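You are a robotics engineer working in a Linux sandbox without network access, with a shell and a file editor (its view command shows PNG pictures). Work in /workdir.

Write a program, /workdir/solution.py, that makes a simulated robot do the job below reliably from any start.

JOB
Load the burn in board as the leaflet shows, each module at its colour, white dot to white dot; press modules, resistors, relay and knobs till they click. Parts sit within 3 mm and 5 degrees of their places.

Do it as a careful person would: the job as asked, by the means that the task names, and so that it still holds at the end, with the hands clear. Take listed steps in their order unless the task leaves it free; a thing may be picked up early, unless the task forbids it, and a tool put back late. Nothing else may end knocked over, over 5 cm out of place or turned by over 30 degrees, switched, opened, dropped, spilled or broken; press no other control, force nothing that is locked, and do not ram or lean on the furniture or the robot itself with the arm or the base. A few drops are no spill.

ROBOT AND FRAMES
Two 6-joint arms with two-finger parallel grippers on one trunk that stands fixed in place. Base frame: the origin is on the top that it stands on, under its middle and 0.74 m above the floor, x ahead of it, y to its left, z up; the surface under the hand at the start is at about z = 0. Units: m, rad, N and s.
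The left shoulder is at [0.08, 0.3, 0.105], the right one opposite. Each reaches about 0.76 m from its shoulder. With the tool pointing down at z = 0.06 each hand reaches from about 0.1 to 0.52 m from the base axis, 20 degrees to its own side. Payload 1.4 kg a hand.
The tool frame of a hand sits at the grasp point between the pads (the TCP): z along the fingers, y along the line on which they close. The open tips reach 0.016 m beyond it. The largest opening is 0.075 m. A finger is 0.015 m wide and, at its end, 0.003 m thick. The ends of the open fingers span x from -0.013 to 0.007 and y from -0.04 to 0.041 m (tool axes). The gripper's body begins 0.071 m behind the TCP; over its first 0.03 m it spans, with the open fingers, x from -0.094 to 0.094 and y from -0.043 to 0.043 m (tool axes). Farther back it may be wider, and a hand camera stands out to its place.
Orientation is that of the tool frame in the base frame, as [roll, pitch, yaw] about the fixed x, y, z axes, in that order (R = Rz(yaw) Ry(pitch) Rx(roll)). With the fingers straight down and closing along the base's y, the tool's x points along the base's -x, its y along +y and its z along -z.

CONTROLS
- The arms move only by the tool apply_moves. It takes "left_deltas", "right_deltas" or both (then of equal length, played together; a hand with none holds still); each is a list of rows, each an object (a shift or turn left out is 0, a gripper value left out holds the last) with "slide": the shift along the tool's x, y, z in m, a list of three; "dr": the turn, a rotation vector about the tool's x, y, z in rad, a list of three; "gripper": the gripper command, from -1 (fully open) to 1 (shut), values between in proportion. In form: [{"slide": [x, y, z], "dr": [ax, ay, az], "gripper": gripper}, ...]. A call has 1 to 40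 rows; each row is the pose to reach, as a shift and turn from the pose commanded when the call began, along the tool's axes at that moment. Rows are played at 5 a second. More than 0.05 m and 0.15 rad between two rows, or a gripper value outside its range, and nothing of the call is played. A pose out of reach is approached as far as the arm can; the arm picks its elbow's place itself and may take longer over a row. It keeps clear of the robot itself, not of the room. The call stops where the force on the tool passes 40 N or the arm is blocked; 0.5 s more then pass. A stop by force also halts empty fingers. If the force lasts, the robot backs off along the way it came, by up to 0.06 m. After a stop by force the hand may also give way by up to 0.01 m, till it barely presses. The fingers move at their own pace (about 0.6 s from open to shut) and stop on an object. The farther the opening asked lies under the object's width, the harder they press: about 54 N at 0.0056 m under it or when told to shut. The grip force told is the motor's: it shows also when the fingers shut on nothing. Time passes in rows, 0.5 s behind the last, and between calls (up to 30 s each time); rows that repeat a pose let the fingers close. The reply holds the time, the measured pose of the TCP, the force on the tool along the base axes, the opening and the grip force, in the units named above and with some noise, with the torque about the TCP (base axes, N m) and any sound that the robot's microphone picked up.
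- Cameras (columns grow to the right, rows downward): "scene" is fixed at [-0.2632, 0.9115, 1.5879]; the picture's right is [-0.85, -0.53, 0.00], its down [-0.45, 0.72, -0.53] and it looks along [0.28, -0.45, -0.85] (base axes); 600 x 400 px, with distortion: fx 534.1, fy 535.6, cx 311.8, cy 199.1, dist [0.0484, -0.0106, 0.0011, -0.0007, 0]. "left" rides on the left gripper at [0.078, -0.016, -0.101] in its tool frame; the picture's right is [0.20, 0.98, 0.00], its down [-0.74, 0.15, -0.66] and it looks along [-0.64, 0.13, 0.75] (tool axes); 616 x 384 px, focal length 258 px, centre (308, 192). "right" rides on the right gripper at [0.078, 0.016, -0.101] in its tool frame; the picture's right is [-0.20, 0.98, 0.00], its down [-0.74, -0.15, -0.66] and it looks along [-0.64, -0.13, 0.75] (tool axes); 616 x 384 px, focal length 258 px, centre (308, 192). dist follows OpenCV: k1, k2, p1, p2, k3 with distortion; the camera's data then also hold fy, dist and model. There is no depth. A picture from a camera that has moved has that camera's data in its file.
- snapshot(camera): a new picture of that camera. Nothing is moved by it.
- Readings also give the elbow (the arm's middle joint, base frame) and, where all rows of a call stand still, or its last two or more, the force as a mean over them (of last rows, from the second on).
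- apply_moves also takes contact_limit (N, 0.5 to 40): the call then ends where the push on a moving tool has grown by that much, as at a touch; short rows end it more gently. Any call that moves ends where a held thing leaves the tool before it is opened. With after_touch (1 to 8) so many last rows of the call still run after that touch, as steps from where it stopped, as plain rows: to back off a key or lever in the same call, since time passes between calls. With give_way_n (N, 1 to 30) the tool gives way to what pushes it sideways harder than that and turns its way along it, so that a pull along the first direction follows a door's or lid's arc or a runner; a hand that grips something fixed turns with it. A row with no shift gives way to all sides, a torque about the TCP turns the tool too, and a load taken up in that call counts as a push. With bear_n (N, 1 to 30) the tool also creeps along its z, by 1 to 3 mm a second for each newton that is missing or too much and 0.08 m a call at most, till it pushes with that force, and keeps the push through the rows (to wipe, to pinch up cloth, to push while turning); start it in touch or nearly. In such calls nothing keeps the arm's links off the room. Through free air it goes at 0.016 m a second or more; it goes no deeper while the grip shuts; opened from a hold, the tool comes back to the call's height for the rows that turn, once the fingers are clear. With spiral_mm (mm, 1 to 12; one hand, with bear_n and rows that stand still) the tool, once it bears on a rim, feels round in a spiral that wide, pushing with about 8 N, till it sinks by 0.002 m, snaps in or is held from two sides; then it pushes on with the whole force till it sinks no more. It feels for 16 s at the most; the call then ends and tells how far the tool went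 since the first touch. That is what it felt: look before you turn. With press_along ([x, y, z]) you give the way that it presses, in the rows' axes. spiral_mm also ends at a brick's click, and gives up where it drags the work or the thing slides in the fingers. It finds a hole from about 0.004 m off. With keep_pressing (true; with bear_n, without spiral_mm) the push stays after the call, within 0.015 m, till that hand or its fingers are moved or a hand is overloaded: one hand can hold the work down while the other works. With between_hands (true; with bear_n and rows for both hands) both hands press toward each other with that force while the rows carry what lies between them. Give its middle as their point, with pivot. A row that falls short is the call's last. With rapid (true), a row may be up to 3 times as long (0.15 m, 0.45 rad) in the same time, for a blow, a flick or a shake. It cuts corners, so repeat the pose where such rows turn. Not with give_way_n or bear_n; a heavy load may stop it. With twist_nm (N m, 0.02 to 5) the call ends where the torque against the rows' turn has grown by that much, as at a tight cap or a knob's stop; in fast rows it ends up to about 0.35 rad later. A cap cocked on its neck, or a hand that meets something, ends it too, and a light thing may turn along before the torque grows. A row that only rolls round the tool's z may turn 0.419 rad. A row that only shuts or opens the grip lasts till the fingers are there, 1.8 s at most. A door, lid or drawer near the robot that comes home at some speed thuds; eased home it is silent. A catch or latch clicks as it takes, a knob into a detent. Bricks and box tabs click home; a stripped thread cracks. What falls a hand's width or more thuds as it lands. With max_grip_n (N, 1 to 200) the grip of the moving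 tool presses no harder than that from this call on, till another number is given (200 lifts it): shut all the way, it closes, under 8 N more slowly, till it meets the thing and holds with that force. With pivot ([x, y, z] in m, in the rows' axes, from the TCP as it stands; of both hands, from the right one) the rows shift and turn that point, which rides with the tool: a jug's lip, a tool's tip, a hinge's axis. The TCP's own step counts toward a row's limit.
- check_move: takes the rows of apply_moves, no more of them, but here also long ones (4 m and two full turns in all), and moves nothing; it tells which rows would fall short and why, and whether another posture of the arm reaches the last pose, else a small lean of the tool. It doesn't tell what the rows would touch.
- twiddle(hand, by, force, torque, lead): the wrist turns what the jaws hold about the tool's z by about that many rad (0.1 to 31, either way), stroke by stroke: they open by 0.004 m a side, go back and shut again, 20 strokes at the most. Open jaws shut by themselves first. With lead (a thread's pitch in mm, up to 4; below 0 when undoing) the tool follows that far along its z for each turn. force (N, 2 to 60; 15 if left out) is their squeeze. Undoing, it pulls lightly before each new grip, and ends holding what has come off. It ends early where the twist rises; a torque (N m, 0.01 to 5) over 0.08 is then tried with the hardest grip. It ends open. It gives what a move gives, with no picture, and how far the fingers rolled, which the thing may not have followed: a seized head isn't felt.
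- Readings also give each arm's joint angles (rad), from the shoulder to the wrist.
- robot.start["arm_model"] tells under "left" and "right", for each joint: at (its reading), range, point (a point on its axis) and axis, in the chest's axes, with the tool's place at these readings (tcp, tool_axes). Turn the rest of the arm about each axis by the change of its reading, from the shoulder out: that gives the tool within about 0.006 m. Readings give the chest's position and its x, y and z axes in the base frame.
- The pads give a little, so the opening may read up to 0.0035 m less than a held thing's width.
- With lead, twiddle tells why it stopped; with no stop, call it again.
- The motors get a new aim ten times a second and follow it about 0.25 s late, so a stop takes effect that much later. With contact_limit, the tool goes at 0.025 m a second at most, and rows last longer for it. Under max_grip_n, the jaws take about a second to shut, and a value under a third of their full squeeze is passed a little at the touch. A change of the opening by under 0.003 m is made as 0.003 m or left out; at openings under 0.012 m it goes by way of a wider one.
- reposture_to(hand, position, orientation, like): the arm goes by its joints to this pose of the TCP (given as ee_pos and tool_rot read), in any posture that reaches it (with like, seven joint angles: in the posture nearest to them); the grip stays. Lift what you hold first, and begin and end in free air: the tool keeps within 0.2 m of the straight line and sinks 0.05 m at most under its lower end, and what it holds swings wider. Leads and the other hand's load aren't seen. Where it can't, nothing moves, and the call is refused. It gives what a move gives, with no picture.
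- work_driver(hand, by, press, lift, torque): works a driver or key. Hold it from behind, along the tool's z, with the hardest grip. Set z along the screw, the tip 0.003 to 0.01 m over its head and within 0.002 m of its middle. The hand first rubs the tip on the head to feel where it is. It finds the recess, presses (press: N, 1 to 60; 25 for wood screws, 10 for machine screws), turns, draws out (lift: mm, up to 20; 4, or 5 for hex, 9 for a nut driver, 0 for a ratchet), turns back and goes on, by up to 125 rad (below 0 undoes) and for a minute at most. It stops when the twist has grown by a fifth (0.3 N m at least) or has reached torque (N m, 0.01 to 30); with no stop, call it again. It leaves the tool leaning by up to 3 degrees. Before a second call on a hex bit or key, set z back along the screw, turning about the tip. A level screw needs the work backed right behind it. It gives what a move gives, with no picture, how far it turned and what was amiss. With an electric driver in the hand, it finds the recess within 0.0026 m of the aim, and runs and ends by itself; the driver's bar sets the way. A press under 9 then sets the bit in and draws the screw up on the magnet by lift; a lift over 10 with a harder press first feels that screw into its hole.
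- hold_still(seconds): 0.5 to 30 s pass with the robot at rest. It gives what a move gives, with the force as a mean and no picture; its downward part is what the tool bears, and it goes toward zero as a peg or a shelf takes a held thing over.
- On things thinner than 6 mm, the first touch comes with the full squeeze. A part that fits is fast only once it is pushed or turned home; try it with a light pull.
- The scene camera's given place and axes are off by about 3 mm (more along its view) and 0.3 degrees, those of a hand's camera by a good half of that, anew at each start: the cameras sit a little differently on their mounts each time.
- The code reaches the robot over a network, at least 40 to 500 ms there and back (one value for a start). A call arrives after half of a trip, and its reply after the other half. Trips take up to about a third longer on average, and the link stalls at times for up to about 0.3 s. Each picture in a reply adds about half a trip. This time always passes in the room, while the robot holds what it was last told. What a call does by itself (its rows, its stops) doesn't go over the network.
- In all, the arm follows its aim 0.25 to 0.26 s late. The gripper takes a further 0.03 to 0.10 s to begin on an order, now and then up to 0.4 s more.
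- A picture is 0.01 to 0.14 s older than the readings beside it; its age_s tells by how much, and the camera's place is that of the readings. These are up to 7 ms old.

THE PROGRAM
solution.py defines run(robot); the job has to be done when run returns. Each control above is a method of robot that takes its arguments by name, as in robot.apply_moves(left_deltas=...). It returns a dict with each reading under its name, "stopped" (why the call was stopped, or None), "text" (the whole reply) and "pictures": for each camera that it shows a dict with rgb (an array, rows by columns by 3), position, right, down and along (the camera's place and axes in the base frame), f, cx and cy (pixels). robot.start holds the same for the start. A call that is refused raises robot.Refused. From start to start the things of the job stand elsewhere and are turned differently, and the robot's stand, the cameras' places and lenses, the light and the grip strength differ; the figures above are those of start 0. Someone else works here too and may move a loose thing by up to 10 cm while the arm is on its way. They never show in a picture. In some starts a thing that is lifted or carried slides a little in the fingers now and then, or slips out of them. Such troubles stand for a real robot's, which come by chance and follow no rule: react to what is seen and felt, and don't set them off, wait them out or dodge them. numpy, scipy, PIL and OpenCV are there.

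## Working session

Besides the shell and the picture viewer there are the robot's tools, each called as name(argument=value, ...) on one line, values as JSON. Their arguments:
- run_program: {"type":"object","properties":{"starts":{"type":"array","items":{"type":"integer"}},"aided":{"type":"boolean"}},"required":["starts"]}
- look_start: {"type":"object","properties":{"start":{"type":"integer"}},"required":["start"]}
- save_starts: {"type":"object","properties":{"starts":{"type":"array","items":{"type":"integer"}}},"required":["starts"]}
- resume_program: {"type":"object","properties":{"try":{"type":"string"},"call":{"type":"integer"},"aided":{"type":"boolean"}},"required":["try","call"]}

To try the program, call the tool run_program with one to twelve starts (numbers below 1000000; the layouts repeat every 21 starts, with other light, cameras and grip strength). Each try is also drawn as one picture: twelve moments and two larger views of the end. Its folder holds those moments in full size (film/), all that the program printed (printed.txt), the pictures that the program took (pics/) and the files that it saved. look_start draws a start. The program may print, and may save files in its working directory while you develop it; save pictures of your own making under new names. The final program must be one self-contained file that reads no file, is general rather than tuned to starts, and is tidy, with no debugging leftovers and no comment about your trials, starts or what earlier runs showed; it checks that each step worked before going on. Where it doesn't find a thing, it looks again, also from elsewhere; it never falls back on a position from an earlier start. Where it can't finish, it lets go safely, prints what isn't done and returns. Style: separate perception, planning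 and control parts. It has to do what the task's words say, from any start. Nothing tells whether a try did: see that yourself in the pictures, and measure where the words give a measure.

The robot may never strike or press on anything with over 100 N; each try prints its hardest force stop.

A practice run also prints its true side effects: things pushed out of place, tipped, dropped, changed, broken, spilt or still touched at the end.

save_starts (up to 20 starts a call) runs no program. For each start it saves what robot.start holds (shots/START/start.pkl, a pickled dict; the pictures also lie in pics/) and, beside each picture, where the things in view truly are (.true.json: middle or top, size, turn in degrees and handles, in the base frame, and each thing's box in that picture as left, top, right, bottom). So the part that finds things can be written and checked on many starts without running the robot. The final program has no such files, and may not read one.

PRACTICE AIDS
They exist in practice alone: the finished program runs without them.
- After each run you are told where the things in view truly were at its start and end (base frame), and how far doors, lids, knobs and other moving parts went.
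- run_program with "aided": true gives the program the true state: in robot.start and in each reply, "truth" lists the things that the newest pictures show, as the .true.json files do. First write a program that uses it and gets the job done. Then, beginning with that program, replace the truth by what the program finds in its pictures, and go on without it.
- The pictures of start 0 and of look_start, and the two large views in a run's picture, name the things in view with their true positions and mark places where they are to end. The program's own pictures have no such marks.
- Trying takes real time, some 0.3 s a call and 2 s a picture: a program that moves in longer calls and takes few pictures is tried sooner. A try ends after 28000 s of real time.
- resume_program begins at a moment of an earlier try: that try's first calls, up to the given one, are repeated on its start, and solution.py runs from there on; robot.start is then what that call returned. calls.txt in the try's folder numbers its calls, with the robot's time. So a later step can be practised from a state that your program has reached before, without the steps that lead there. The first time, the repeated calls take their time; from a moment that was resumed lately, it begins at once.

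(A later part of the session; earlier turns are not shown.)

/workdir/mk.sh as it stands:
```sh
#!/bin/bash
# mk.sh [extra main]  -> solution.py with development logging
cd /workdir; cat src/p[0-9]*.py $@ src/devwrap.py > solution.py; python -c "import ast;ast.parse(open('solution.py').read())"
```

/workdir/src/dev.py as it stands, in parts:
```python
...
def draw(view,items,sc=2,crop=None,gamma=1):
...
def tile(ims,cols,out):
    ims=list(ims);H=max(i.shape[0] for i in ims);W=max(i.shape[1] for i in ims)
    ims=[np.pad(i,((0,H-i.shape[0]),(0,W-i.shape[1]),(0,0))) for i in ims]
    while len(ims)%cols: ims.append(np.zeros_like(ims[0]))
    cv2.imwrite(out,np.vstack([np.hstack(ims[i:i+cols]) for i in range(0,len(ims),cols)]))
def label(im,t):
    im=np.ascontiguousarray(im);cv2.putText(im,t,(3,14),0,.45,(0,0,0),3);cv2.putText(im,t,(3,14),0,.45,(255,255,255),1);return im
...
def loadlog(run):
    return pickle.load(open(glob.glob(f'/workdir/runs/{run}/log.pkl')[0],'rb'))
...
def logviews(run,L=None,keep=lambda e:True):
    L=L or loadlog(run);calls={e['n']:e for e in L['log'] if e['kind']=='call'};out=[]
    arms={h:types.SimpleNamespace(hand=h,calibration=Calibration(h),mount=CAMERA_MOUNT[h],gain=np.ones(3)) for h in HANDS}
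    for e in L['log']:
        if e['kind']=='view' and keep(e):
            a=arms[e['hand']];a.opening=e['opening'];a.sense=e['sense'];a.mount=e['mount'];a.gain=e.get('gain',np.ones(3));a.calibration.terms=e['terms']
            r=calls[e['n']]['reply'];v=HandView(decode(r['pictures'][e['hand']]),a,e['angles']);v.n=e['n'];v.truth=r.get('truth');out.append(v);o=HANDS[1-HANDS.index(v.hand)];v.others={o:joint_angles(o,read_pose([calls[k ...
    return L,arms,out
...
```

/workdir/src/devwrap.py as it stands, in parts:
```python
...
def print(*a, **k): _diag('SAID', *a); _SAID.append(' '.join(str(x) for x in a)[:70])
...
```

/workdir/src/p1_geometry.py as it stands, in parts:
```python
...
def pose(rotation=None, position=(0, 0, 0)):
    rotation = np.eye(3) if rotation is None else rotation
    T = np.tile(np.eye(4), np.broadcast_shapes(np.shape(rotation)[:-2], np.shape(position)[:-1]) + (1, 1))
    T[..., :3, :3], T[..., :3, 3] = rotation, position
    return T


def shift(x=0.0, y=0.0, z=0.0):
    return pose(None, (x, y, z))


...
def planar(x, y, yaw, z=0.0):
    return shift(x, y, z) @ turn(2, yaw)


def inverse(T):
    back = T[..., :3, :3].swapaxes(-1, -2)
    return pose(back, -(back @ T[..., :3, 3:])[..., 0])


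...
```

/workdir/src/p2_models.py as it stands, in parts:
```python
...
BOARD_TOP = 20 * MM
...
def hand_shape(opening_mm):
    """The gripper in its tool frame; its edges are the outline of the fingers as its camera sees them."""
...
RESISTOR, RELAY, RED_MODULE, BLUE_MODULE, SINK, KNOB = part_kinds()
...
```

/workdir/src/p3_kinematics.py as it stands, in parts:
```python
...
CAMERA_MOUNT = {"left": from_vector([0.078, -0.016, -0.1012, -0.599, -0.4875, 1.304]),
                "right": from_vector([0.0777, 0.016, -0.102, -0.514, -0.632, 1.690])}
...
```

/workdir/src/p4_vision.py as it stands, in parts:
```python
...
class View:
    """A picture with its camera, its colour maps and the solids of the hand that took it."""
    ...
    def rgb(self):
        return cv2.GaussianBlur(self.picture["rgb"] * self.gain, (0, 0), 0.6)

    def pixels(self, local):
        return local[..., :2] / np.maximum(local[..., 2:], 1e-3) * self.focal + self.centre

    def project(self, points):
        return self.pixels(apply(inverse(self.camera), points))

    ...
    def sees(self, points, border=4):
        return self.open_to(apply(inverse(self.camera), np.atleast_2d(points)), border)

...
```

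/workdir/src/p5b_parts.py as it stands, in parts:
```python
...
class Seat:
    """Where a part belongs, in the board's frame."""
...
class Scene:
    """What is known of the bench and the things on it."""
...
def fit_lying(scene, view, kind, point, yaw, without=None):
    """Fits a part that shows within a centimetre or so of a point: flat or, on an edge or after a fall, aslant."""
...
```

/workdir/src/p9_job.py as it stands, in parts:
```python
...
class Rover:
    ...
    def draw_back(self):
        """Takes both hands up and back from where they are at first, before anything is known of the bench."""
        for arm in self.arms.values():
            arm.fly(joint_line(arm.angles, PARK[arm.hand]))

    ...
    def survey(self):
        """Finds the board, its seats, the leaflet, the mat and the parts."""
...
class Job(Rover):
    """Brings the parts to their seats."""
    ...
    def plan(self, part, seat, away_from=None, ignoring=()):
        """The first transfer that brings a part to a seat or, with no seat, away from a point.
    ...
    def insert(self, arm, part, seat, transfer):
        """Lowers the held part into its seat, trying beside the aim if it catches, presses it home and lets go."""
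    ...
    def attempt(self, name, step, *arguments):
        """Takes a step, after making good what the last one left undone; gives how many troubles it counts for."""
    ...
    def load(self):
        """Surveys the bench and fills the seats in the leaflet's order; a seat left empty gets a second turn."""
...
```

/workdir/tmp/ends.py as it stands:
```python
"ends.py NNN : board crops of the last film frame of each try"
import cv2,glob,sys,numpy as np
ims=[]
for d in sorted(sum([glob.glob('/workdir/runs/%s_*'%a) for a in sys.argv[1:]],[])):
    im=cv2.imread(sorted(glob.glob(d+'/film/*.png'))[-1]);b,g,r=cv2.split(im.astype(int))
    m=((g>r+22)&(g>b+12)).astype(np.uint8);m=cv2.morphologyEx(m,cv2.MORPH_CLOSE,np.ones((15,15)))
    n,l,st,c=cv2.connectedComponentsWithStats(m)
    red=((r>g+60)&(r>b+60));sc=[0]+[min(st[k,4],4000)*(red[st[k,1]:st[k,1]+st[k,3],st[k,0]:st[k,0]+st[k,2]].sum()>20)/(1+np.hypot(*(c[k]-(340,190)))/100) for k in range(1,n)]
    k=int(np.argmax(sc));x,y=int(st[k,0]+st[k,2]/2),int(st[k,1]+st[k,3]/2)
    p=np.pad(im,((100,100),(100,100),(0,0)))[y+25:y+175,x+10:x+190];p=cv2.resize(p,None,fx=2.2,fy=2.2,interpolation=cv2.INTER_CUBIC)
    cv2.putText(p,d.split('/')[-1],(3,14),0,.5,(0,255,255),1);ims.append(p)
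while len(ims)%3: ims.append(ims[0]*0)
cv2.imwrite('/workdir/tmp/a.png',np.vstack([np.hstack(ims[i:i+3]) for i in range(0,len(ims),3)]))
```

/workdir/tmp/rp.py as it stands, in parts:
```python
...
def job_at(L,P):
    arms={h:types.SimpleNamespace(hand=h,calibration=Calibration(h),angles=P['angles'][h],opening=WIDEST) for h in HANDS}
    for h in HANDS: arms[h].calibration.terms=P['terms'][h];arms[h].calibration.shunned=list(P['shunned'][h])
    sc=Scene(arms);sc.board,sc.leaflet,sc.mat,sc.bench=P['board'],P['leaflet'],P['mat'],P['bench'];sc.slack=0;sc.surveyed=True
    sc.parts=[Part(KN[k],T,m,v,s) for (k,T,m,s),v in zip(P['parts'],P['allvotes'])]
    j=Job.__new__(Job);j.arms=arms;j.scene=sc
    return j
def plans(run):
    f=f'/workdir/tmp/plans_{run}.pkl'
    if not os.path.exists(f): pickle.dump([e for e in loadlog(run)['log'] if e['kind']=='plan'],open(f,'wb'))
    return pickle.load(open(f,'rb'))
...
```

View /workdir/tmp/a.png

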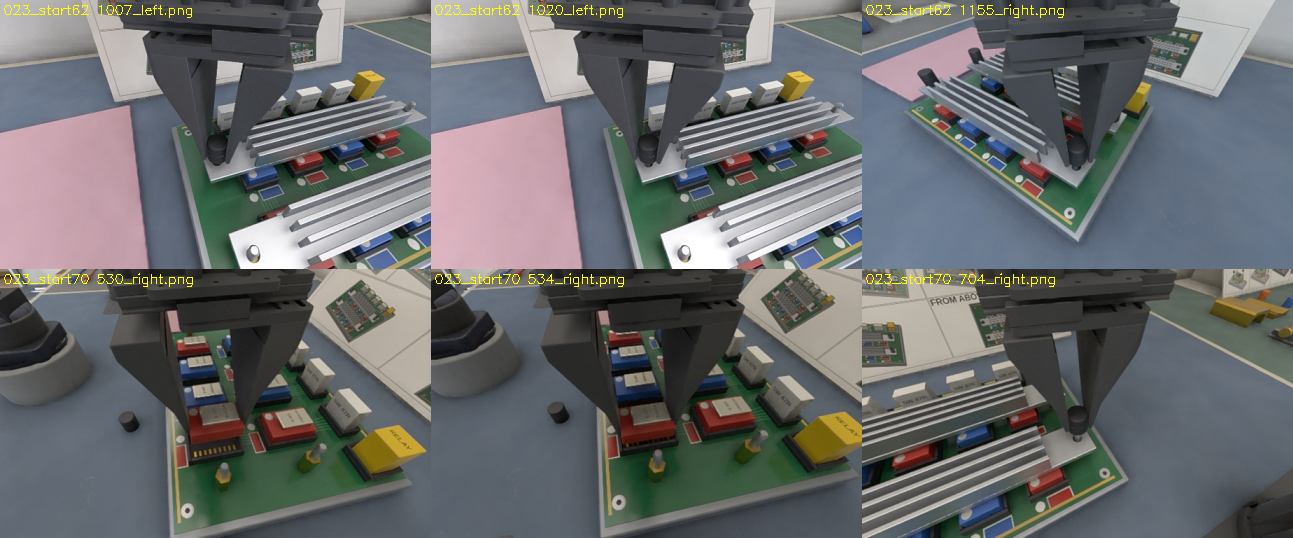

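run_program(starts=[71,72,73,74,75,76])

```text
start 71: the program ran to its end; ended at 1623 s after 805 calls; force stops 0; side effects: none; picture: runs/024_start71/film.png
truly, at the start (base frame, m): heat sink middle [0.378, -0.22, 0.011], turned 0.0 degrees; heat sink middle [0.222, -0.383, 0.011], turned 84.0 degrees; red hybrid module middle [0.352, 0.272, 0.015], turned -32.0 degrees; blue hybrid module middle [0.411, 0.225, 0.015], turned 90.0 degrees; red hybrid module middle [0.411, 0.167, 0.015], turned -90.0 degrees; blue hybrid module middle [0.5, 0.179, 0.015], turned 104.0 degrees; red hybrid module middle [0.516, 0.237, 0.012], turned -100.0 degrees; blue hybrid module middle [0.242, 0.217, 0.012], turned 36.0 degrees; red hybrid module middle [0.348, 0.167, 0.015], turned -90.0 degrees; load resistor middle [0.402, 0.397, 0.006], turned 179.0 degrees; load resistor middle [0.189, 0.116, 0.006], turned 149.0 degrees; load resistor middle [0.557, 0.324, 0.006], turned 7.0 degrees; push knob middle [0.612, -0.353, 0.009], turned -43.0 degrees; push knob middle [0.34, -0.26, 0.009], turned -8.0 degrees; push knob middle [0.467, -0.024, 0.009], turned -151.0 degrees; push knob middle [0.351, -0.368, 0.009], turned 66.0 degrees
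truly, at the end (base frame, m): heat sink middle [0.363, -0.03, 0.052], turned 90.0 degrees; heat sink middle [0.294, -0.03, 0.052], turned -90.0 degrees; blue hybrid module middle [0.294, -0.054, 0.033], turned -90.0 degrees; red hybrid module middle [0.362, -0.102, 0.033], turned -90.0 degrees; blue hybrid module middle [0.362, -0.054, 0.033], turned -89.0 degrees; red hybrid module middle [0.362, -0.006, 0.033], turned -90.0 degrees; red hybrid module middle [0.294, -0.102, 0.033], turned -90.0 degrees; load resistor middle [0.418, -0.054, 0.038], turned 90.0 degrees; load resistor middle [0.418, -0.102, 0.038], turned 90.0 degrees; load resistor middle [0.418, -0.006, 0.038], turned 90.0 degrees; push knob middle [0.362, -0.138, 0.056], turned 13.0 degrees; push knob middle [0.294, 0.078, 0.056], turned 150.0 degrees; push knob middle [0.294, -0.138, 0.056], turned 115.0 degrees; relay middle [0.418, -0.144, 0.04], turned -90.0 degrees; green banana plug middle [0.156, 0.493, 0.006], turned 0.0 degrees; antistatic pad middle [0.378, 0.225, 0.003], turned -90.0 degrees
resistor 1: the resistor is not where it was
resistor 3: the right arm fell short: row 29 (row 29: the arm would meet the robot's body; short by 0.004 m and 0.035 rad)
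knob 2: no clear way for the right arm
knob 2: no clear way for the right arm
knob 2: no clear way for the right arm
the board is loaded

start 72: the program ran to its end; ended at 3805 s after 1564 calls; force stops 0; side effects: none; picture: runs/024_start72/film.png
truly, at the start (base frame, m): heat sink middle [0.38, -0.219, 0.011], turned 0.0 degrees; heat sink middle [0.263, -0.439, 0.011], turned -130.0 degrees; red hybrid module middle [0.312, 0.337, 0.009], turned -102.0 degrees; blue hybrid module middle [0.285, 0.167, 0.015], turned -90.0 degrees; blue hybrid module middle [0.386, 0.256, 0.015], turned 168.0 degrees; red hybrid module middle [0.426, 0.195, 0.015], turned -46.0 degrees; blue hybrid module middle [0.488, 0.144, 0.015], turned -94.0 degrees; red hybrid module middle [0.551, 0.322, 0.009], turned 7.0 degrees; blue hybrid module middle [0.325, 0.226, 0.015], turned -165.0 degrees; red hybrid module middle [0.348, 0.167, 0.015], turned -90.0 degrees; load resistor middle [0.479, 0.101, 0.006], turned 24.0 degrees; load resistor middle [0.1, 0.05, 0.006], turned 44.0 degrees; load resistor middle [0.203, 0.154, 0.006], turned -5.0 degrees; load resistor middle [0.345, 0.387, 0.006], turned 74.0 degrees; push knob middle [0.216, 0.075, 0.009], turned 33.0 degrees; push knob middle [0.623, -0.332, 0.009], turned -48.0 degrees
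truly, at the end (base frame, m): heat sink middle [0.363, -0.03, 0.052], turned 90.0 degrees; heat sink middle [0.295, -0.029, 0.052], turned -90.0 degrees; red hybrid module middle [0.294, 0.042, 0.033], turned -91.0 degrees; blue hybrid module middle [0.362, -0.054, 0.033], turned -90.0 degrees; blue hybrid module middle [0.362, 0.042, 0.033], turned -90.0 degrees; red hybrid module middle [0.362, -0.102, 0.033], turned -90.0 degrees; blue hybrid module middle [0.294, -0.054, 0.033], turned -90.0 degrees; red hybrid module middle [0.362, -0.006, 0.033], turned -90.0 degrees; blue hybrid module middle [0.294, -0.006, 0.033], turned -90.0 degrees; red hybrid module middle [0.294, -0.102, 0.033], turned -90.0 degrees; load resistor middle [0.418, -0.006, 0.038], turned -90.0 degrees; load resistor middle [0.418, -0.102, 0.038], turned 90.0 degrees; load resistor middle [0.418, -0.054, 0.038], turned -90.0 degrees; load resistor middle [0.418, 0.042, 0.038], turned 90.0 degrees; push knob middle [0.362, 0.078, 0.056], turned -26.0 degrees; push knob middle [0.623, -0.332, 0.009], turned -48.0 degrees
resistor 2: the resistor is not where it was
knob 2: the knob is not where it was
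knob 2: the knob is not where it was
knob 2: the knob is not where it was
knob 3: the knob is not where it was
knob 3: the knob is the wrong way round
knob 3: the left arm fell short: row 28 (row 28: the arm would meet the robot's body; short by 0.012 m and 0.105 rad)
knob 4: no knob is found within reach
knob 4: no knob is found within reach
knob 4: no knob is found within reach
knob 4: no knob is found within reach
knob 4: no knob is found within reach
knob 4: no knob is found within reach
not done: knob 4

start 73: the program ran to its end; ended at 1355 s after 710 calls; force stops 0; side effects: none; picture: runs/024_start73/film.png
truly, at the start (base frame, m): heat sink middle [0.264, -0.104, 0.011], turned -9.0 degrees; heat sink middle [0.459, -0.36, 0.011], turned -166.0 degrees; red hybrid module middle [0.338, 0.319, 0.015], turned -93.0 degrees; blue hybrid module middle [0.272, 0.264, 0.015], turned -93.0 degrees; blue hybrid module middle [0.401, 0.315, 0.015], turned 87.0 degrees; red hybrid module middle [0.427, 0.255, 0.015], turned -175.0 degrees; blue hybrid module middle [0.478, 0.255, 0.015], turned -91.0 degrees; red hybrid module middle [0.594, 0.365, 0.009], turned -4.0 degrees; blue hybrid module middle [0.272, 0.403, 0.015], turned -5.0 degrees; red hybrid module middle [0.335, 0.261, 0.015], turned -93.0 degrees; load resistor middle [0.341, 0.466, 0.006], turned -86.0 degrees; load resistor middle [0.464, 0.336, 0.012], turned 178.0 degrees; load resistor middle [0.547, 0.424, 0.006], turned 121.0 degrees; load resistor middle [0.204, 0.498, 0.006], turned 155.0 degrees; push knob middle [0.324, -0.209, 0.009], turned -1.0 degrees; push knob middle [0.21, -0.244, 0.009], turned -33.0 degrees
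truly, at the end (base frame, m): heat sink middle [0.362, 0.071, 0.052], turned -90.0 degrees; heat sink middle [0.293, 0.07, 0.052], turned -90.0 degrees; red hybrid module middle [0.362, 0.094, 0.033], turned -90.0 degrees; red hybrid module middle [0.294, 0.142, 0.033], turned -90.0 degrees; blue hybrid module middle [0.362, 0.142, 0.033], turned -90.0 degrees; load resistor middle [0.418, 0.094, 0.038], turned 89.0 degrees; load resistor middle [0.418, -0.002, 0.038], turned 90.0 degrees; load resistor middle [0.418, 0.142, 0.038], turned 90.0 degrees; push knob middle [0.362, 0.178, 0.056], turned -86.0 degrees; push knob middle [0.294, 0.178, 0.056], turned -22.0 degrees; antistatic pad middle [0.369, 0.317, 0.003], turned -93.0 degrees; arc lamp middle [0.293, -0.55, 0.02], turned -90.0 degrees; tube rest middle [0.318, -0.55, 0.01], turned -90.0 degrees; green banana plug middle [0.156, 0.593, 0.006], turned 0.0 degrees; laser rod middle [0.341, -0.55, 0.02], turned -90.0 degrees; yellow banana plug middle [0.118, 0.593, 0.006], turned 0.0 degrees
the board is loaded

start 74: the program ran to its end; ended at 1605 s after 813 calls; force stops 0; side effects: none; picture: runs/024_start74/film.png
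truly, at the start (base frame, m): heat sink middle [0.186, -0.157, 0.011], turned -69.0 degrees; heat sink middle [0.291, -0.361, 0.011], turned 168.0 degrees; red hybrid module middle [0.348, 0.225, 0.015], turned -90.0 degrees; blue hybrid module middle [0.189, 0.179, 0.009], turned -148.0 degrees; blue hybrid module middle [0.429, 0.229, 0.015], turned -3.0 degrees; red hybrid module middle [0.441, 0.156, 0.015], turned -126.0 degrees; blue hybrid module middle [0.499, 0.108, 0.009], turned -11.0 degrees; red hybrid module middle [0.5, 0.203, 0.015], turned 10.0 degrees; blue hybrid module middle [0.294, 0.296, 0.015], turned 37.0 degrees; red hybrid module middle [0.348, 0.167, 0.015], turned -90.0 degrees; load resistor middle [0.185, 0.107, 0.006], turned 40.0 degrees; load resistor middle [0.424, 0.349, 0.006], turned -68.0 degrees; load resistor middle [0.553, 0.331, 0.006], turned 157.0 degrees; load resistor middle [0.469, -0.037, 0.006], turned -110.0 degrees; push knob middle [0.334, -0.286, 0.009], turned -152.0 degrees; push knob middle [0.541, -0.287, 0.009], turned 137.0 degrees
truly, at the end (base frame, m): heat sink middle [0.362, -0.03, 0.052], turned -90.0 degrees; heat sink middle [0.294, -0.029, 0.052], turned -90.0 degrees; red hybrid module middle [0.294, 0.042, 0.033], turned -90.0 degrees; blue hybrid module middle [0.362, -0.054, 0.033], turned -90.0 degrees; blue hybrid module middle [0.294, -0.006, 0.033], turned -90.0 degrees; red hybrid module middle [0.294, -0.102, 0.033], turned -90.0 degrees; blue hybrid module middle [0.294, -0.054, 0.033], turned -90.0 degrees; red hybrid module middle [0.362, -0.006, 0.033], turned -90.0 degrees; blue hybrid module middle [0.362, 0.042, 0.033], turned -90.0 degrees; red hybrid module middle [0.362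, -0.102, 0.033], turned -89.0 degrees; load resistor middle [0.418, -0.054, 0.038], turned -90.0 degrees; load resistor middle [0.418, 0.042, 0.038], turned -90.0 degrees; load resistor middle [0.418, -0.006, 0.038], turned -90.0 degrees; load resistor middle [0.418, -0.102, 0.038], turned -90.0 degrees; push knob middle [0.294, 0.078, 0.056], turned 149.0 degrees; push knob middle [0.362, 0.078, 0.056], turned -163.0 degrees
resistor 1: the part has slipped from the left hand
resistor 3: the part has slipped from the left hand
resistor 4: the resistor has slid too far in the fingers
the board is loaded

start 75: the program ran to its end; ended at 1445 s after 776 calls; force stops 0; side effects: none; picture: runs/024_start75/film.png
truly, at the start (base frame, m): heat sink middle [0.474, -0.205, 0.011], turned -100.0 degrees; heat sink middle [0.213, -0.319, 0.011], turned 95.0 degrees; red hybrid module middle [0.357, 0.225, 0.015], turned 98.0 degrees; blue hybrid module middle [0.187, 0.038, 0.009], turned -85.0 degrees; blue hybrid module middle [0.411, 0.175, 0.015], turned 90.0 degrees; red hybrid module middle [0.411, 0.117, 0.015], turned -90.0 degrees; blue hybrid module middle [0.471, 0.076, 0.012], turned -27.0 degrees; red hybrid module middle [0.519, 0.169, 0.012], turned -65.0 degrees; blue hybrid module middle [0.155, 0.097, 0.009], turned -151.0 degrees; red hybrid module middle [0.307, 0.126, 0.015], turned 158.0 degrees; load resistor middle [0.193, 0.177, 0.006], turned -12.0 degrees; load resistor middle [0.284, 0.23, 0.012], turned -29.0 degrees; load resistor middle [0.467, -0.046, 0.006], turned 121.0 degrees; load resistor middle [0.41, 0.263, 0.011], turned 121.0 degrees; push knob middle [0.413, -0.346, 0.009], turned -60.0 degrees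; push knob middle [0.313, -0.368, 0.009], turned 18.0 degrees
truly, at the end (base frame, m): heat sink middle [0.362, -0.08, 0.052], turned 90.0 degrees; heat sink middle [0.294, -0.081, 0.052], turned -90.0 degrees; red hybrid module middle [0.294, -0.008, 0.033], turned -90.0 degrees; blue hybrid module middle [0.294, -0.104, 0.033], turned -90.0 degrees; blue hybrid module middle [0.362, -0.008, 0.033], turned -90.0 degrees; red hybrid module middle [0.294, -0.152, 0.033], turned -90.0 degrees; blue hybrid module middle [0.362, -0.104, 0.033], turned -90.0 degrees; red hybrid module middle [0.362, -0.056, 0.033], turned -89.0 degrees; blue hybrid module middle [0.294, -0.056, 0.033], turned -90.0 degrees; red hybrid module middle [0.362, -0.152, 0.033], turned -89.0 degrees; load resistor middle [0.418, -0.104, 0.038], turned -90.0 degrees; load resistor middle [0.418, -0.056, 0.038], turned -90.0 degrees; load resistor middle [0.418, -0.152, 0.038], turned -90.0 degrees; load resistor middle [0.418, -0.008, 0.038], turned 91.0 degrees; push knob middle [0.362, -0.188, 0.056], turned -34.0 degrees; push knob middle [0.294, -0.188, 0.056], turned 50.0 degrees
red module 1: the red module has slid too far in the fingers
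red module 4: the part has slipped from the left hand
the board is loaded

start 76: the program ran to its end; ended at 1424 s after 762 calls; force stops 0; side effects: none; picture: runs/024_start76/film.png
truly, at the start (base frame, m): heat sink middle [0.38, -0.255, 0.011], turned -2.0 degrees; heat sink middle [0.552, -0.389, 0.011], turned 94.0 degrees; red hybrid module middle [0.314, 0.261, 0.015], turned 123.0 degrees; blue hybrid module middle [0.143, 0.004, 0.009], turned 66.0 degrees; blue hybrid module middle [0.378, 0.306, 0.015], turned 112.0 degrees; red hybrid module middle [0.473, 0.166, 0.009], turned -8.0 degrees; blue hybrid module middle [0.498, 0.237, 0.015], turned 9.0 degrees; red hybrid module middle [0.463, 0.279, 0.015], turned 101.0 degrees; blue hybrid module middle [0.164, 0.135, 0.009], turned -57.0 degrees; red hybrid module middle [0.302, 0.155, 0.013], turned 140.0 degrees; load resistor middle [0.645, 0.226, 0.006], turned 0.0 degrees; load resistor middle [0.084, 0.121, 0.006], turned 104.0 degrees; load resistor middle [0.559, 0.288, 0.006], turned 165.0 degrees; load resistor middle [0.352, 0.212, 0.012], turned 70.0 degrees; push knob middle [0.395, -0.323, 0.009], turned 52.0 degrees; push knob middle [0.201, -0.177, 0.009], turned 143.0 degrees
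truly, at the end (base frame, m): heat sink middle [0.362, -0.031, 0.052], turned 90.0 degrees; heat sink middle [0.295, -0.031, 0.052], turned 90.0 degrees; red hybrid module middle [0.362, -0.102, 0.033], turned -89.0 degrees; blue hybrid module middle [0.294, -0.054, 0.033], turned -90.0 degrees; blue hybrid module middle [0.362, 0.042, 0.033], turned -89.0 degrees; red hybrid module middle [0.294, 0.042, 0.033], turned -90.0 degrees; blue hybrid module middle [0.294, -0.006, 0.033], turned -90.0 degrees; red hybrid module middle [0.362, -0.006, 0.033], turned -89.0 degrees; blue hybrid module middle [0.362, -0.054, 0.033], turned -90.0 degrees; red hybrid module middle [0.294, -0.102, 0.033], turned -90.0 degrees; load resistor middle [0.418, -0.006, 0.038], turned 90.0 degrees; load resistor middle [0.418, -0.102, 0.038], turned 90.0 degrees; load resistor middle [0.418, 0.042, 0.038], turned 90.0 degrees; load resistor middle [0.418, -0.054, 0.038], turned -89.0 degrees; push knob middle [0.294, 0.078, 0.056], turned -144.0 degrees; push knob middle [0.362, 0.078, 0.056], turned -76.0 degrees
red module 3: the red module is not where it was
blue module 4: no clear way for the right arm
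the board is loaded
```

```bash
cd /workdir; grep -n "^BENCH_\|BENCH_BACK" src/p2_models.py | head -3; cat tmp/pl2.py | head -20; sed -n 10,30p tmp/rp.py; ls runs | grep -E "start(9|30|51)$"; python tmp/ends.py 024
```

```text
16:BENCH_BACK, BENCH_SIDE, MAT_TOP = 0.37, 0.51, 6 * MM
17:BENCH_COLOUR = np.array([80, 90, 102])
211:    shape.block(rectangle(BENCH_BACK + 0.2 - slack, 0, 0.4, 2), 0, 1.0)
"plans for each kind and face up, follows the chain"
import sys;sys.path.insert(0,'/workdir/src');sys.path.insert(0,'/workdir/tmp')
from rp import *
import resource
PL=plans('018_start50')
for kn in sys.argv[1:]:
    P=[e for e in PL if e['seat'] and e['seat'].startswith(kn)][0]
    for f in range(6):
        out=[]
        for xy,yaw in (((.2,-.12),.3),((.42,-.2),2.)):
            j=job_at(None,P);part=j.scene.parts[P['part']];kind=part.kind;part.votes=np.zeros(len(kind.same_look));part.votes[0]=5
            j.scene.parts=[p for p in j.scene.parts if p is part or p.seated or distance_to(p,np.array([*xy,0]))>.06]
            part.pose=resting(kind,FACES_UP[[f]],np.array([*xy,0]),0,np.array([yaw]))[0];seat=Seat(P['seat'],kind,P['seatpose']);t0=time.time();s=''
            for step in range(5):
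                t=j.plan(part,seat)
                if t is None: s+=' NONE';break
                tl=lambda T:'%.0f'%(np.arccos(np.clip(-T[2,2],-1,1))/DEG)
                s+=' %s%s>%s(%.1f)'%(t.hand[0],tl(t.source@t.grip),tl(t.target@t.grip),t.cost)
                if t.final: break
                part.pose=laid_down(j.scene,kind,levelled(t.target))
    return j
def plans(run):
    f=f'/workdir/tmp/plans_{run}.pkl'
    if not os.path.exists(f): pickle.dump([e for e in loadlog(run)['log'] if e['kind']=='plan'],open(f,'wb'))
    return pickle.load(open(f,'rb'))
def show(j,part):
    t=j.terrains()[None];im=np.clip(t.heights/0.05,0,1)**.6*255;im=cv2.cvtColor(im.astype(np.uint8),cv2.COLOR_GRAY2BGR)
    c=((part.pose[:2,3]-t.CORNER)/MM).astype(int);cv2.circle(im,(int(c[1]),int(c[0])),25,(0,0,255),1)
    for h in HANDS: c=((ARM_BASE[h][:2]-t.CORNER)/MM).astype(int);cv2.circle(im,(int(c[1]),int(c[0])),5,(0,255,0),-1)
    cv2.imwrite('/workdir/tmp/a.png',cv2.resize(im[::-1,::-1],None,fx=.7,fy=.7,interpolation=cv2.INTER_AREA))
if __name__=='__main__':
    P=[e for e in plans(sys.argv[1]) if e['n']>=int(sys.argv[2])][0];j=job_at(None,P);part=j.scene.parts[P['part']]
    seat=P['seat'] and Seat(P['seat'],part.kind,P['seatpose']);t0=time.time();t=j.plan(part,seat,part.pose[:3,3])
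    print(P['n'],part.kind.name,part.pose.round(3),t and (t.hand,t.cost),time.time()-t0);show(j,part)
004_start9
005_start9
007_start9
009_start30
016_start9
019_start51
```

View /workdir/tmp/a.png

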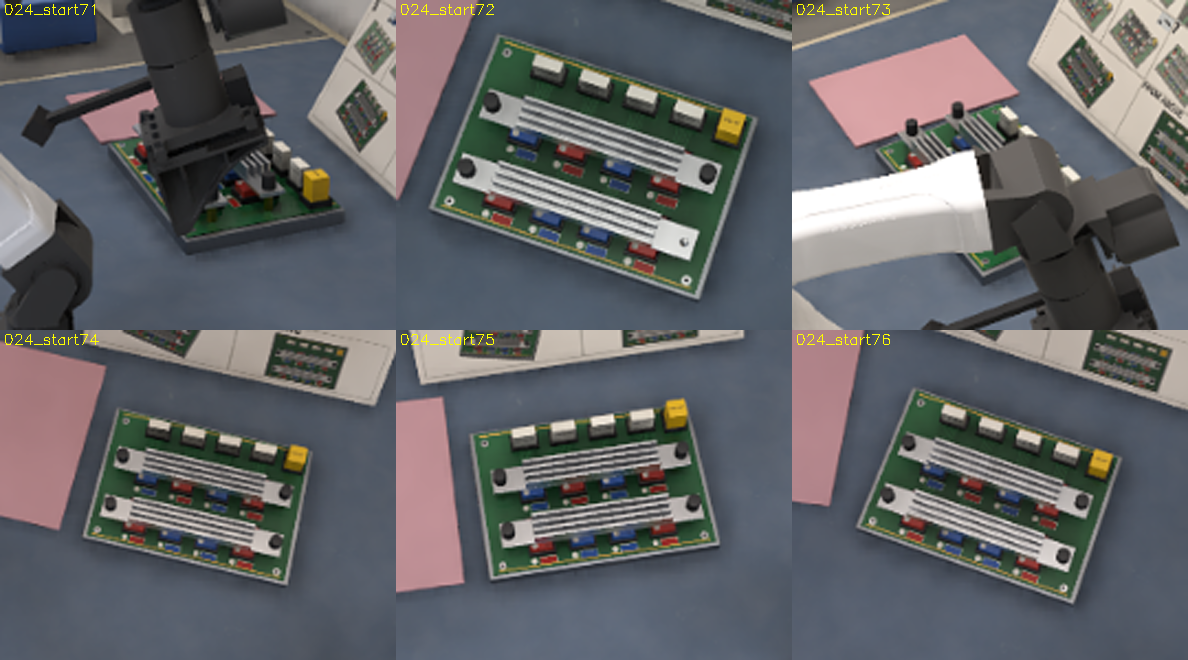

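```bash
cd /workdir; for r in 016_start9 019_start51; do grep "pick knob\|no plan knob" runs/$r/diag.txt | cut -c1-90 | grep " 0\.6"; done; cat > tmp/far.py <<'E'
import sys;sys.path.insert(0,'/workdir/src');sys.path.insert(0,'/workdir/tmp')
from rp import *
for run in sys.argv[1:]:
    P=[e for e in plans(run) if e['seat'] and e['seat'].startswith('knob')][-1];out=[]
    for xy in ((.61,-.332),(.623,-.332),(.635,-.332),(.65,-.332),(.665,-.332),(.64,-.42)):
        j=job_at(None,P);part=j.scene.parts[P['part']];part.votes=np.zeros(48);part.votes[:24]=5
        j.scene.parts=[p for p in j.scene.parts if p is part or p.seated]
        part.pose=shift(*xy,.009);t=j.plan(part,Seat(P['seat'],KNOB,P['seatpose']))
        out.append(t and '%s%.1f'%(t.hand[0],t.cost))
    print(run,'bench',P['bench'][:2,3].round(3),'leaflet',P['leaflet'][:2,3].round(3),out)
E
python tmp/far.py 022_start59 022_start60 022_start64 022_start65
python - <<'E'
import sys,json;sys.path.insert(0,'/workdir/src')
from dev import *
files=sorted(glob.glob('/workdir/runs/024_start72/pics/*_[lr]*.json'),key=lambda f:int(os.path.basename(f).split('_')[0]));P=np.array([[.623,-.332,.009]]);c=[]
for f in files:
    p=json.load(open(f));p['rgb']=np.zeros((384,616,3),np.uint8);h='left' if 'left' in f else 'right';v=View(p,1.0,hand_shape(75),inverse(CAMERA_MOUNT[h]))
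    if v.sees(P,15)[0]: c.append((np.linalg.norm(v.camera[:3,3]-P),f,v))
print(len(files),[(os.path.basename(f)[:-5],round(d,2)) for d,f,v in c][:14]);ims=[]
for d,f,v in sorted(c,key=lambda x:x[0])[:8]:
    v.picture['rgb']=cv2.imread(f[:-4]+'png')[...,::-1];u=v.project(P)[0];ims.append(label(draw(v,[],2.4,(u[0],u[1],60,45),1.2),os.path.basename(f)[:-5]))
tile(ims,4,'/workdir/tmp/a.png')
E
```

```text
706  pick knob right at 0.636 -0.335 0.008 tilt 40>40 w16 cost 3.3 final 0 l0.79+0.9
387  pick knob right at 0.631 -0.334 0.008 tilt 35>35 w16 cost 5.1 final 0 l0.38+0.6 l0.52
022_start59 bench [ 0.345 -0.039] leaflet [ 0.532 -0.044] ['r3.0', 'r3.3', 'r3.3', 'r3.4', 'r3.4', 'r3.4']
022_start60 bench [ 0.342 -0.022] leaflet [ 0.529 -0.017] ['r3.0', 'r3.3', 'r3.3', 'r3.4', 'r3.4', 'r3.4']
022_start64 bench [ 0.346 -0.045] leaflet [ 0.535 -0.053] ['r3.0', 'r3.3', 'r3.3', 'r3.4', 'r3.5', 'r3.4']
022_start65 bench [ 0.341 -0.024] leaflet [ 0.517 -0.026] ['r3.0', 'r3.3', 'r3.3', 'r3.4', 'r3.4', 'r3.4']
404 [('000_right', np.float64(0.38)), ('013_left', np.float64(0.56)), ('042_right', np.float64(0.56)), ('054_right', np.float64(0.54)), ('238_left', np.float64(0.69)), ('316_right', np.float64(0.37)), ('501_left', np.float64(0.46)), ('531_left', np.float64(0.66)), ('848_right', np.float64(0.21)), ('850_right', np.float64(0.16)), ('854_right', np.float64(0.25)), ('861_left', np.float64(0.43)), ('870_right', np.float64(0.53)), ('891_right', np.float64(0.53))]
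```

View /workdir/tmp/a.png

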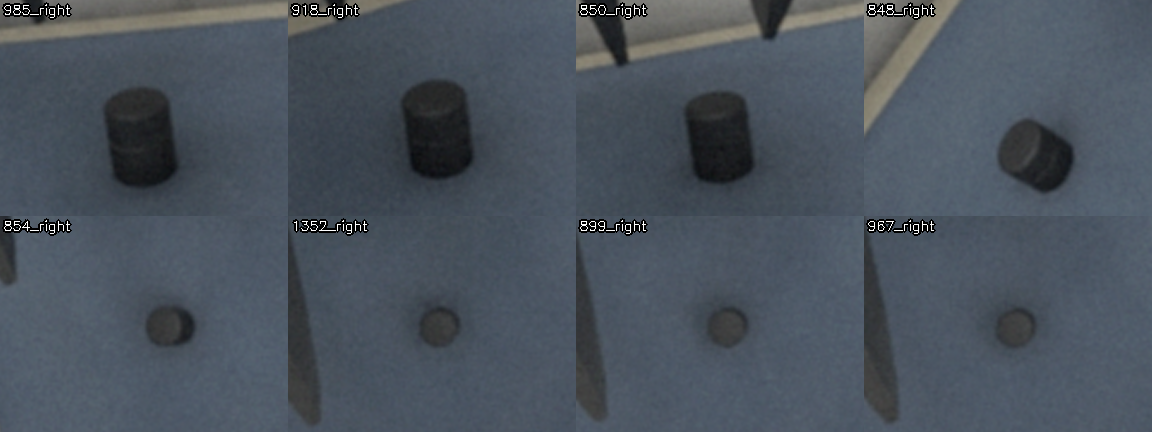

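```bash
cd /workdir; sed -n '/^def visible_edges/,/^def colour_score/p' src/p4_vision.py | sed -n '14,200p' | grep -v "^$"; sed -n '/^COLOUR_MAPS/,/^}/p' src/p4_vision.py | grep black
cat > tmp/k72.py <<'E'
import sys,json;sys.path.insert(0,'/workdir/src')
from dev import *
scene=Scene({});scene.surveyed=True;scene.board=planar(.34,-.03,-np.pi/2,BOARD_TOP);scene.slack=0;ims=[]
for n in (848,850,854,899,918,985):
    f=f'/workdir/runs/024_start72/pics/{n}_right.';p=json.load(open(f+'json'));p['rgb']=cv2.imread(f+'png')[...,::-1].copy()
    v=View(p,np.array([1.03,1.0,.93]),hand_shape(75 if n in(848,854,899) else 30),inverse(CAMERA_MOUNT['right']));u=v.project(np.array([[.623,-.332,.009]]))[0].astype(int)
    g=cv2.GaussianBlur(v.rgb[...,2],(0,0),3)[u[1]-40:u[1]+40,u[0]-40:u[0]+40];m=np.argwhere(g<g.min()+.35*(np.median(g)-g.min())).mean(0)[::-1]+u-40
    ray=v.camera[:3,:3]@np.r_[(m-v.centre)/v.focal,1];P=v.camera[:3,3]+ray*(.009-v.camera[2,3])/ray[2]
    fit,_=fit_lying(scene,v,KNOB,P,0.);T=v.camera@fit.pose
    print(n,'q%.2f m%.2f n%d'%(fit.quality,fit.match,fit.count),T[:3,3].round(3),T[:3,2].round(2),np.median(v.rgb[u[1]-40:u[1]+40,u[0]-40:u[0]+40],axis=(0,1)))
    ims.append(label(draw(v,[(KNOB.shape,fit.pose)],4,(m[0],m[1],25,25),1.2),str(n)))
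tile(ims,6,'/workdir/tmp/a.png')
E
python tmp/k72.py
```

```text
def edge_normals(view, edges, T):
    """Pixel positions of edge samples and their outward normals in the picture."""
    local = apply(T, edges[:, :3])
    uv = view.pixels(local)
    along = unit(view.pixels(local + edges[:, 3:6] @ T[:3, :3].T * 1e-4) - uv)
    normal = along[:, ::-1] * (1, -1)
    outward = view.pixels(local + edges[:, 12:15] @ T[:3, :3].T * 1e-4) - uv
    return uv, normal * np.where((normal * outward).sum(1) < 0, -1, 1)[:, None]
def measure_edges(view, edges, T, reach):
    """Seeks each edge across its line; gives the pixel found, the normal and the edge's strength."""
    uv, normal = edge_normals(view, edges, T)
    offsets = np.arange(-reach - 1, reach + 1.1, 0.5)
    across = uv[:, None] + normal[:, None] * offsets[:, None]
    aside = (normal[:, ::-1] * (1, -1))[:, None]
    profile = sum(sample(view.rgb, across + aside * k) for k in (-0.9, 0, 0.9)) / 3
    slope = profile[:, 2:] - profile[:, :-2]
    step = edges[:, 15:16]
    strength = np.where(step == 0, np.linalg.norm(slope, axis=2), np.maximum(slope.sum(2) * step, 0) / 3 ** 0.5)
    before, middle, after = strength[:, :-2], strength[:, 1:-1], strength[:, 2:]
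    offsets = offsets[2:-2]
    peaks = (middle >= before) & (middle > after)
    merit = peaks * np.sqrt(middle) * np.exp(-0.5 * (offsets / (0.7 * reach)) ** 2)
    pick = np.arange(len(uv)), merit.argmax(1)
    bend = np.minimum(before[pick] - 2 * middle[pick] + after[pick], -1e-6)
    offset = offsets[pick[1]] + 0.25 * np.clip((before[pick] - after[pick]) / bend, -1, 1)
    return uv + normal * offset[:, None], normal, middle[pick] * peaks[pick]
def edge_jacobian(view, points, normal, T):
    """How far each edge moves across its line for a small move of the shape in its own frame."""
    local = apply(T, points)
    scaled = normal * view.focal / local[:, 2:]
    pull = np.c_[scaled, -(scaled * local[:, :2]).sum(1) / local[:, 2]] @ T[:3, :3]
    return np.hstack([pull, np.cross(points, pull)])
@dataclass
class Fit:
    pose: np.ndarray
    quality: float
    count: int
    information: np.ndarray
    match: float = 0.0
    area: float = 1.0
def fit_edges(view, shape, T, prior, blockers=None, reaches=(3, 2, 1.5), anchor=None):
    """Refines a shape's pose in the camera's frame until its edges lie on the picture's.
    prior is the information matrix of the anchor pose, for moves in the shape's own frame.
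    """
    anchor = T if anchor is None else anchor
    edges = visible_edges(view, shape, T, blockers)
    if len(edges) < 12:
        return Fit(T, 0.0, 0, np.zeros((6, 6)))
    for reach in reaches:
        found, normal, strength = measure_edges(view, edges, T, reach)
        trust = ramp(strength, 3, 14)
        for _ in range(4):
            miss = ((found - view.pixels(apply(T, edges[:, :3]))) * normal).sum(1)
            weight = trust / (1 + (miss / (0.3 * reach)) ** 2) ** 2 / (0.8 * reach) ** 2
            J = edge_jacobian(view, edges[:, :3], normal, T)
            information = J.T @ (J * weight[:, None])
            pull = J.T @ (weight * miss) - prior @ to_vector(inverse(anchor) @ T)
            T = T @ from_vector(np.linalg.solve(information + prior, pull))
    agree = trust * np.exp(-0.5 * (miss / 0.6) ** 2)
    return Fit(T, float(agree.mean()), int(agree.sum()), information)
def colour_score(view, shape, poses, blur=1.0):
               "yellow": yellow_map, "pale": pale_map, "white": white_map, "shaded": shaded_map, "black": black_map}
848 q0.47 m0.65 n28 [ 0.601 -0.326  0.011] [-0.28 -0.04  0.96] [70.047  79.1811 86.0612]
850 q0.34 m0.76 n22 [ 0.613 -0.331  0.007] [-1.    0.02  0.03] [55.7635 62.761  67.1742]
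854 q0.64 m0.72 n43 [ 0.613 -0.327  0.009] [0.   0.03 1.  ] [64.7968 73.6244 79.9762]
899 q0.76 m0.87 n45 [ 0.621 -0.328  0.009] [-0.01  0.02  1.  ] [62.3573 70.7593 76.9906]
918 q0.42 m0.76 n24 [ 0.615 -0.329  0.009] [ 0.9  -0.44 -0.05] [50.3945 56.8082 61.4859]
985 q0.34 m0.62 n17 [ 0.613 -0.334  0.009] [-0.    0.03  1.  ] [54.9561 62.2524 67.2537]
```

View /workdir/tmp/a.png

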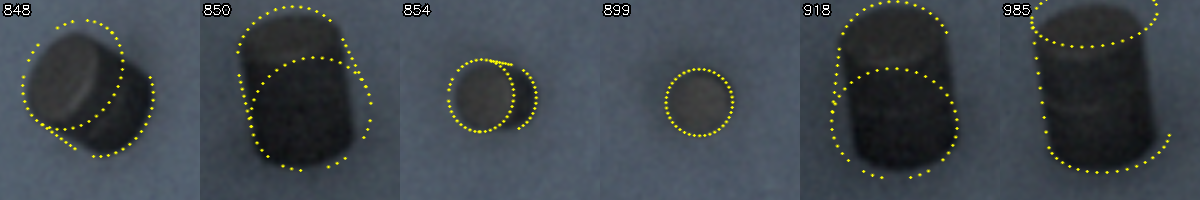

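```bash
cd /workdir; cat > src/exp11.py <<'E'


def run(robot):
    job = Job(robot)
    job.draw_back()
    job.survey()
    seat = [s for s in job.seats if s.kind is KNOB][1]
    for _ in range(3):
        knobs = [p for p in job.scene.parts if p.kind is KNOB and p.pose[0, 3] > 0.58]
        if not knobs:
            job.attempt("search", job.search, KNOB, np.array([0.62, -0.33, 0]))
            continue
        job.attempt("read", job.read_print, knobs[0])
        job.attempt("far", job.move, knobs[0], seat)
E
./mk.sh src/exp11.py
```

```text
(no output)
```

run_program(starts=[72], aided=true)

```text
start 72: the program ran to its end; ended at 526 s after 188 calls; force stops 0; side effects: none; picture: runs/025_start72/film.png
truly, at the start (base frame, m): heat sink middle [0.38, -0.219, 0.011], turned 0.0 degrees; heat sink middle [0.263, -0.439, 0.011], turned -130.0 degrees; red hybrid module middle [0.312, 0.337, 0.009], turned -102.0 degrees; blue hybrid module middle [0.285, 0.167, 0.015], turned -90.0 degrees; blue hybrid module middle [0.386, 0.256, 0.015], turned 168.0 degrees; red hybrid module middle [0.426, 0.195, 0.015], turned -46.0 degrees; blue hybrid module middle [0.488, 0.144, 0.015], turned -94.0 degrees; red hybrid module middle [0.551, 0.322, 0.009], turned 7.0 degrees; blue hybrid module middle [0.325, 0.226, 0.015], turned -165.0 degrees; red hybrid module middle [0.348, 0.167, 0.015], turned -90.0 degrees; load resistor middle [0.479, 0.101, 0.006], turned 24.0 degrees; load resistor middle [0.1, 0.05, 0.006], turned 44.0 degrees; load resistor middle [0.203, 0.154, 0.006], turned -5.0 degrees; load resistor middle [0.345, 0.387, 0.006], turned 74.0 degrees; push knob middle [0.216, 0.075, 0.009], turned 33.0 degrees; push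 knob middle [0.623, -0.332, 0.009], turned -48.0 degrees
truly, at the end (base frame, m): heat sink middle [0.38, -0.219, 0.011], turned 0.0 degrees; heat sink middle [0.263, -0.439, 0.011], turned -130.0 degrees; red hybrid module middle [0.312, 0.337, 0.009], turned -102.0 degrees; blue hybrid module middle [0.285, 0.167, 0.015], turned -90.0 degrees; blue hybrid module middle [0.386, 0.256, 0.015], turned 168.0 degrees; red hybrid module middle [0.426, 0.195, 0.015], turned -46.0 degrees; blue hybrid module middle [0.488, 0.144, 0.015], turned -94.0 degrees; blue hybrid module middle [0.325, 0.226, 0.015], turned -165.0 degrees; red hybrid module middle [0.348, 0.167, 0.015], turned -90.0 degrees; load resistor middle [0.479, 0.101, 0.006], turned 24.0 degrees; load resistor middle [0.1, 0.05, 0.006], turned 44.0 degrees; load resistor middle [0.203, 0.154, 0.006], turned -5.0 degrees; load resistor middle [0.345, 0.387, 0.006], turned 74.0 degrees; push knob middle [0.216, 0.075, 0.009], turned 33.0 degrees; push knob middle [0.391, -0.292, 0.009], turned -50.0 degrees; push knob middle [0.45, -0.31, 0.009], turned 123.0 degrees
calls 188 pics 81 sim 526 cpu 62 {'moves': 1, 'tries': 0, 'taps': 0, 'searches': 2} said 0 [] []
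```

```bash
cd /workdir; cut -c1-150 runs/025_start72/diag.txt; python - <<'E'
import sys;sys.path.insert(0,'/workdir/src')
from dev import *
L=loadlog('025_start72');ims=[]
for e in L['log']:
    if e['kind']=='fit' and e['what']=='knob' and (e['camera']@e['pose'])[0,3]>.58:
        T=e['camera']@e['pose'];_,_,(v,)=logviews('',L,lambda x:x['n']==e['n']);u=v.pixels(e['pose'][None,:3,3])[0]
        print(e['n'],e['f'],'q%.2f m%.2f'%(e['quality'],e['match']),T[:3,3].round(4),T[:3,2].round(2),v.gain,np.median(v.rgb[int(u[1])-30:int(u[1])+30,int(u[0])-30:int(u[0])+30],axis=(0,1)).round())
        ims.append(label(draw(v,[(KNOB.shape,e['pose'])],4,(u[0],u[1],25,25),1.2),str(e['n'])))
tile(ims[-6:],6,'/workdir/tmp/a.png')
print([(n,T[:3,3].round(3),round(m,2)) for n,T,m,s in [e for e in L['log'] if e['kind']=='survey'][0]['parts'] if n=='knob'])
E
```

```text
49 survey 19 parts, least merit 1.32 l0.30+0.3 l0.50+0.4 l0.76+0.5 l0.69+0.5 l0.69+0.5 l0.83+0.4 l0.49+0.2 l0.36+0.1
60  pick knob right at 0.637 -0.334 0.008 tilt 40>40 w16 cost 3.2 final 0 l0.49+0.6 l0.42+0.9 l0.45+0.9
65   down at 0.400 -0.290 h0.61+0.9
126   search knob -> 4
188   search knob -> 4
39 refit_loose q0.49 m0.16 [ 0.6336 -0.3305  0.0078] [-1.   -0.01  0.  ] [1.0256 1.     0.9714] [71. 80. 91.]
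31 refit_loose q0.36 m0.07 [ 0.634  -0.3349  0.0085] [-1.   -0.01 -0.  ] [1.     0.9783 0.9533] [ 83.  94. 106.]
51 refit_loose q0.49 m0.62 [ 0.6337 -0.3337  0.0081] [-1.  0. -0.] [1.0256 1.     0.9714] [61. 70. 79.]
53 refit_loose q0.42 m0.87 [ 0.6346 -0.3334  0.0091] [-1.  0. -0.] [1.0256 1.     0.9714] [43. 49. 56.]
53 refit_loose q0.45 m0.90 [ 0.6354 -0.3337  0.0086] [-1.    0.04 -0.  ] [1.0256 1.     0.9714] [43. 49. 56.]
[('knob', array([0.231, 0.077, 0.009]), np.float64(1.47)), ('knob', array([ 0.51 , -0.447,  0.008]), np.float64(1.37)), ('knob', array([ 0.462, -0.311,  0.009]), np.float64(1.32)), ('knob', array([ 0.633, -0.335,  0.008]), np.float64(1.32))]
```

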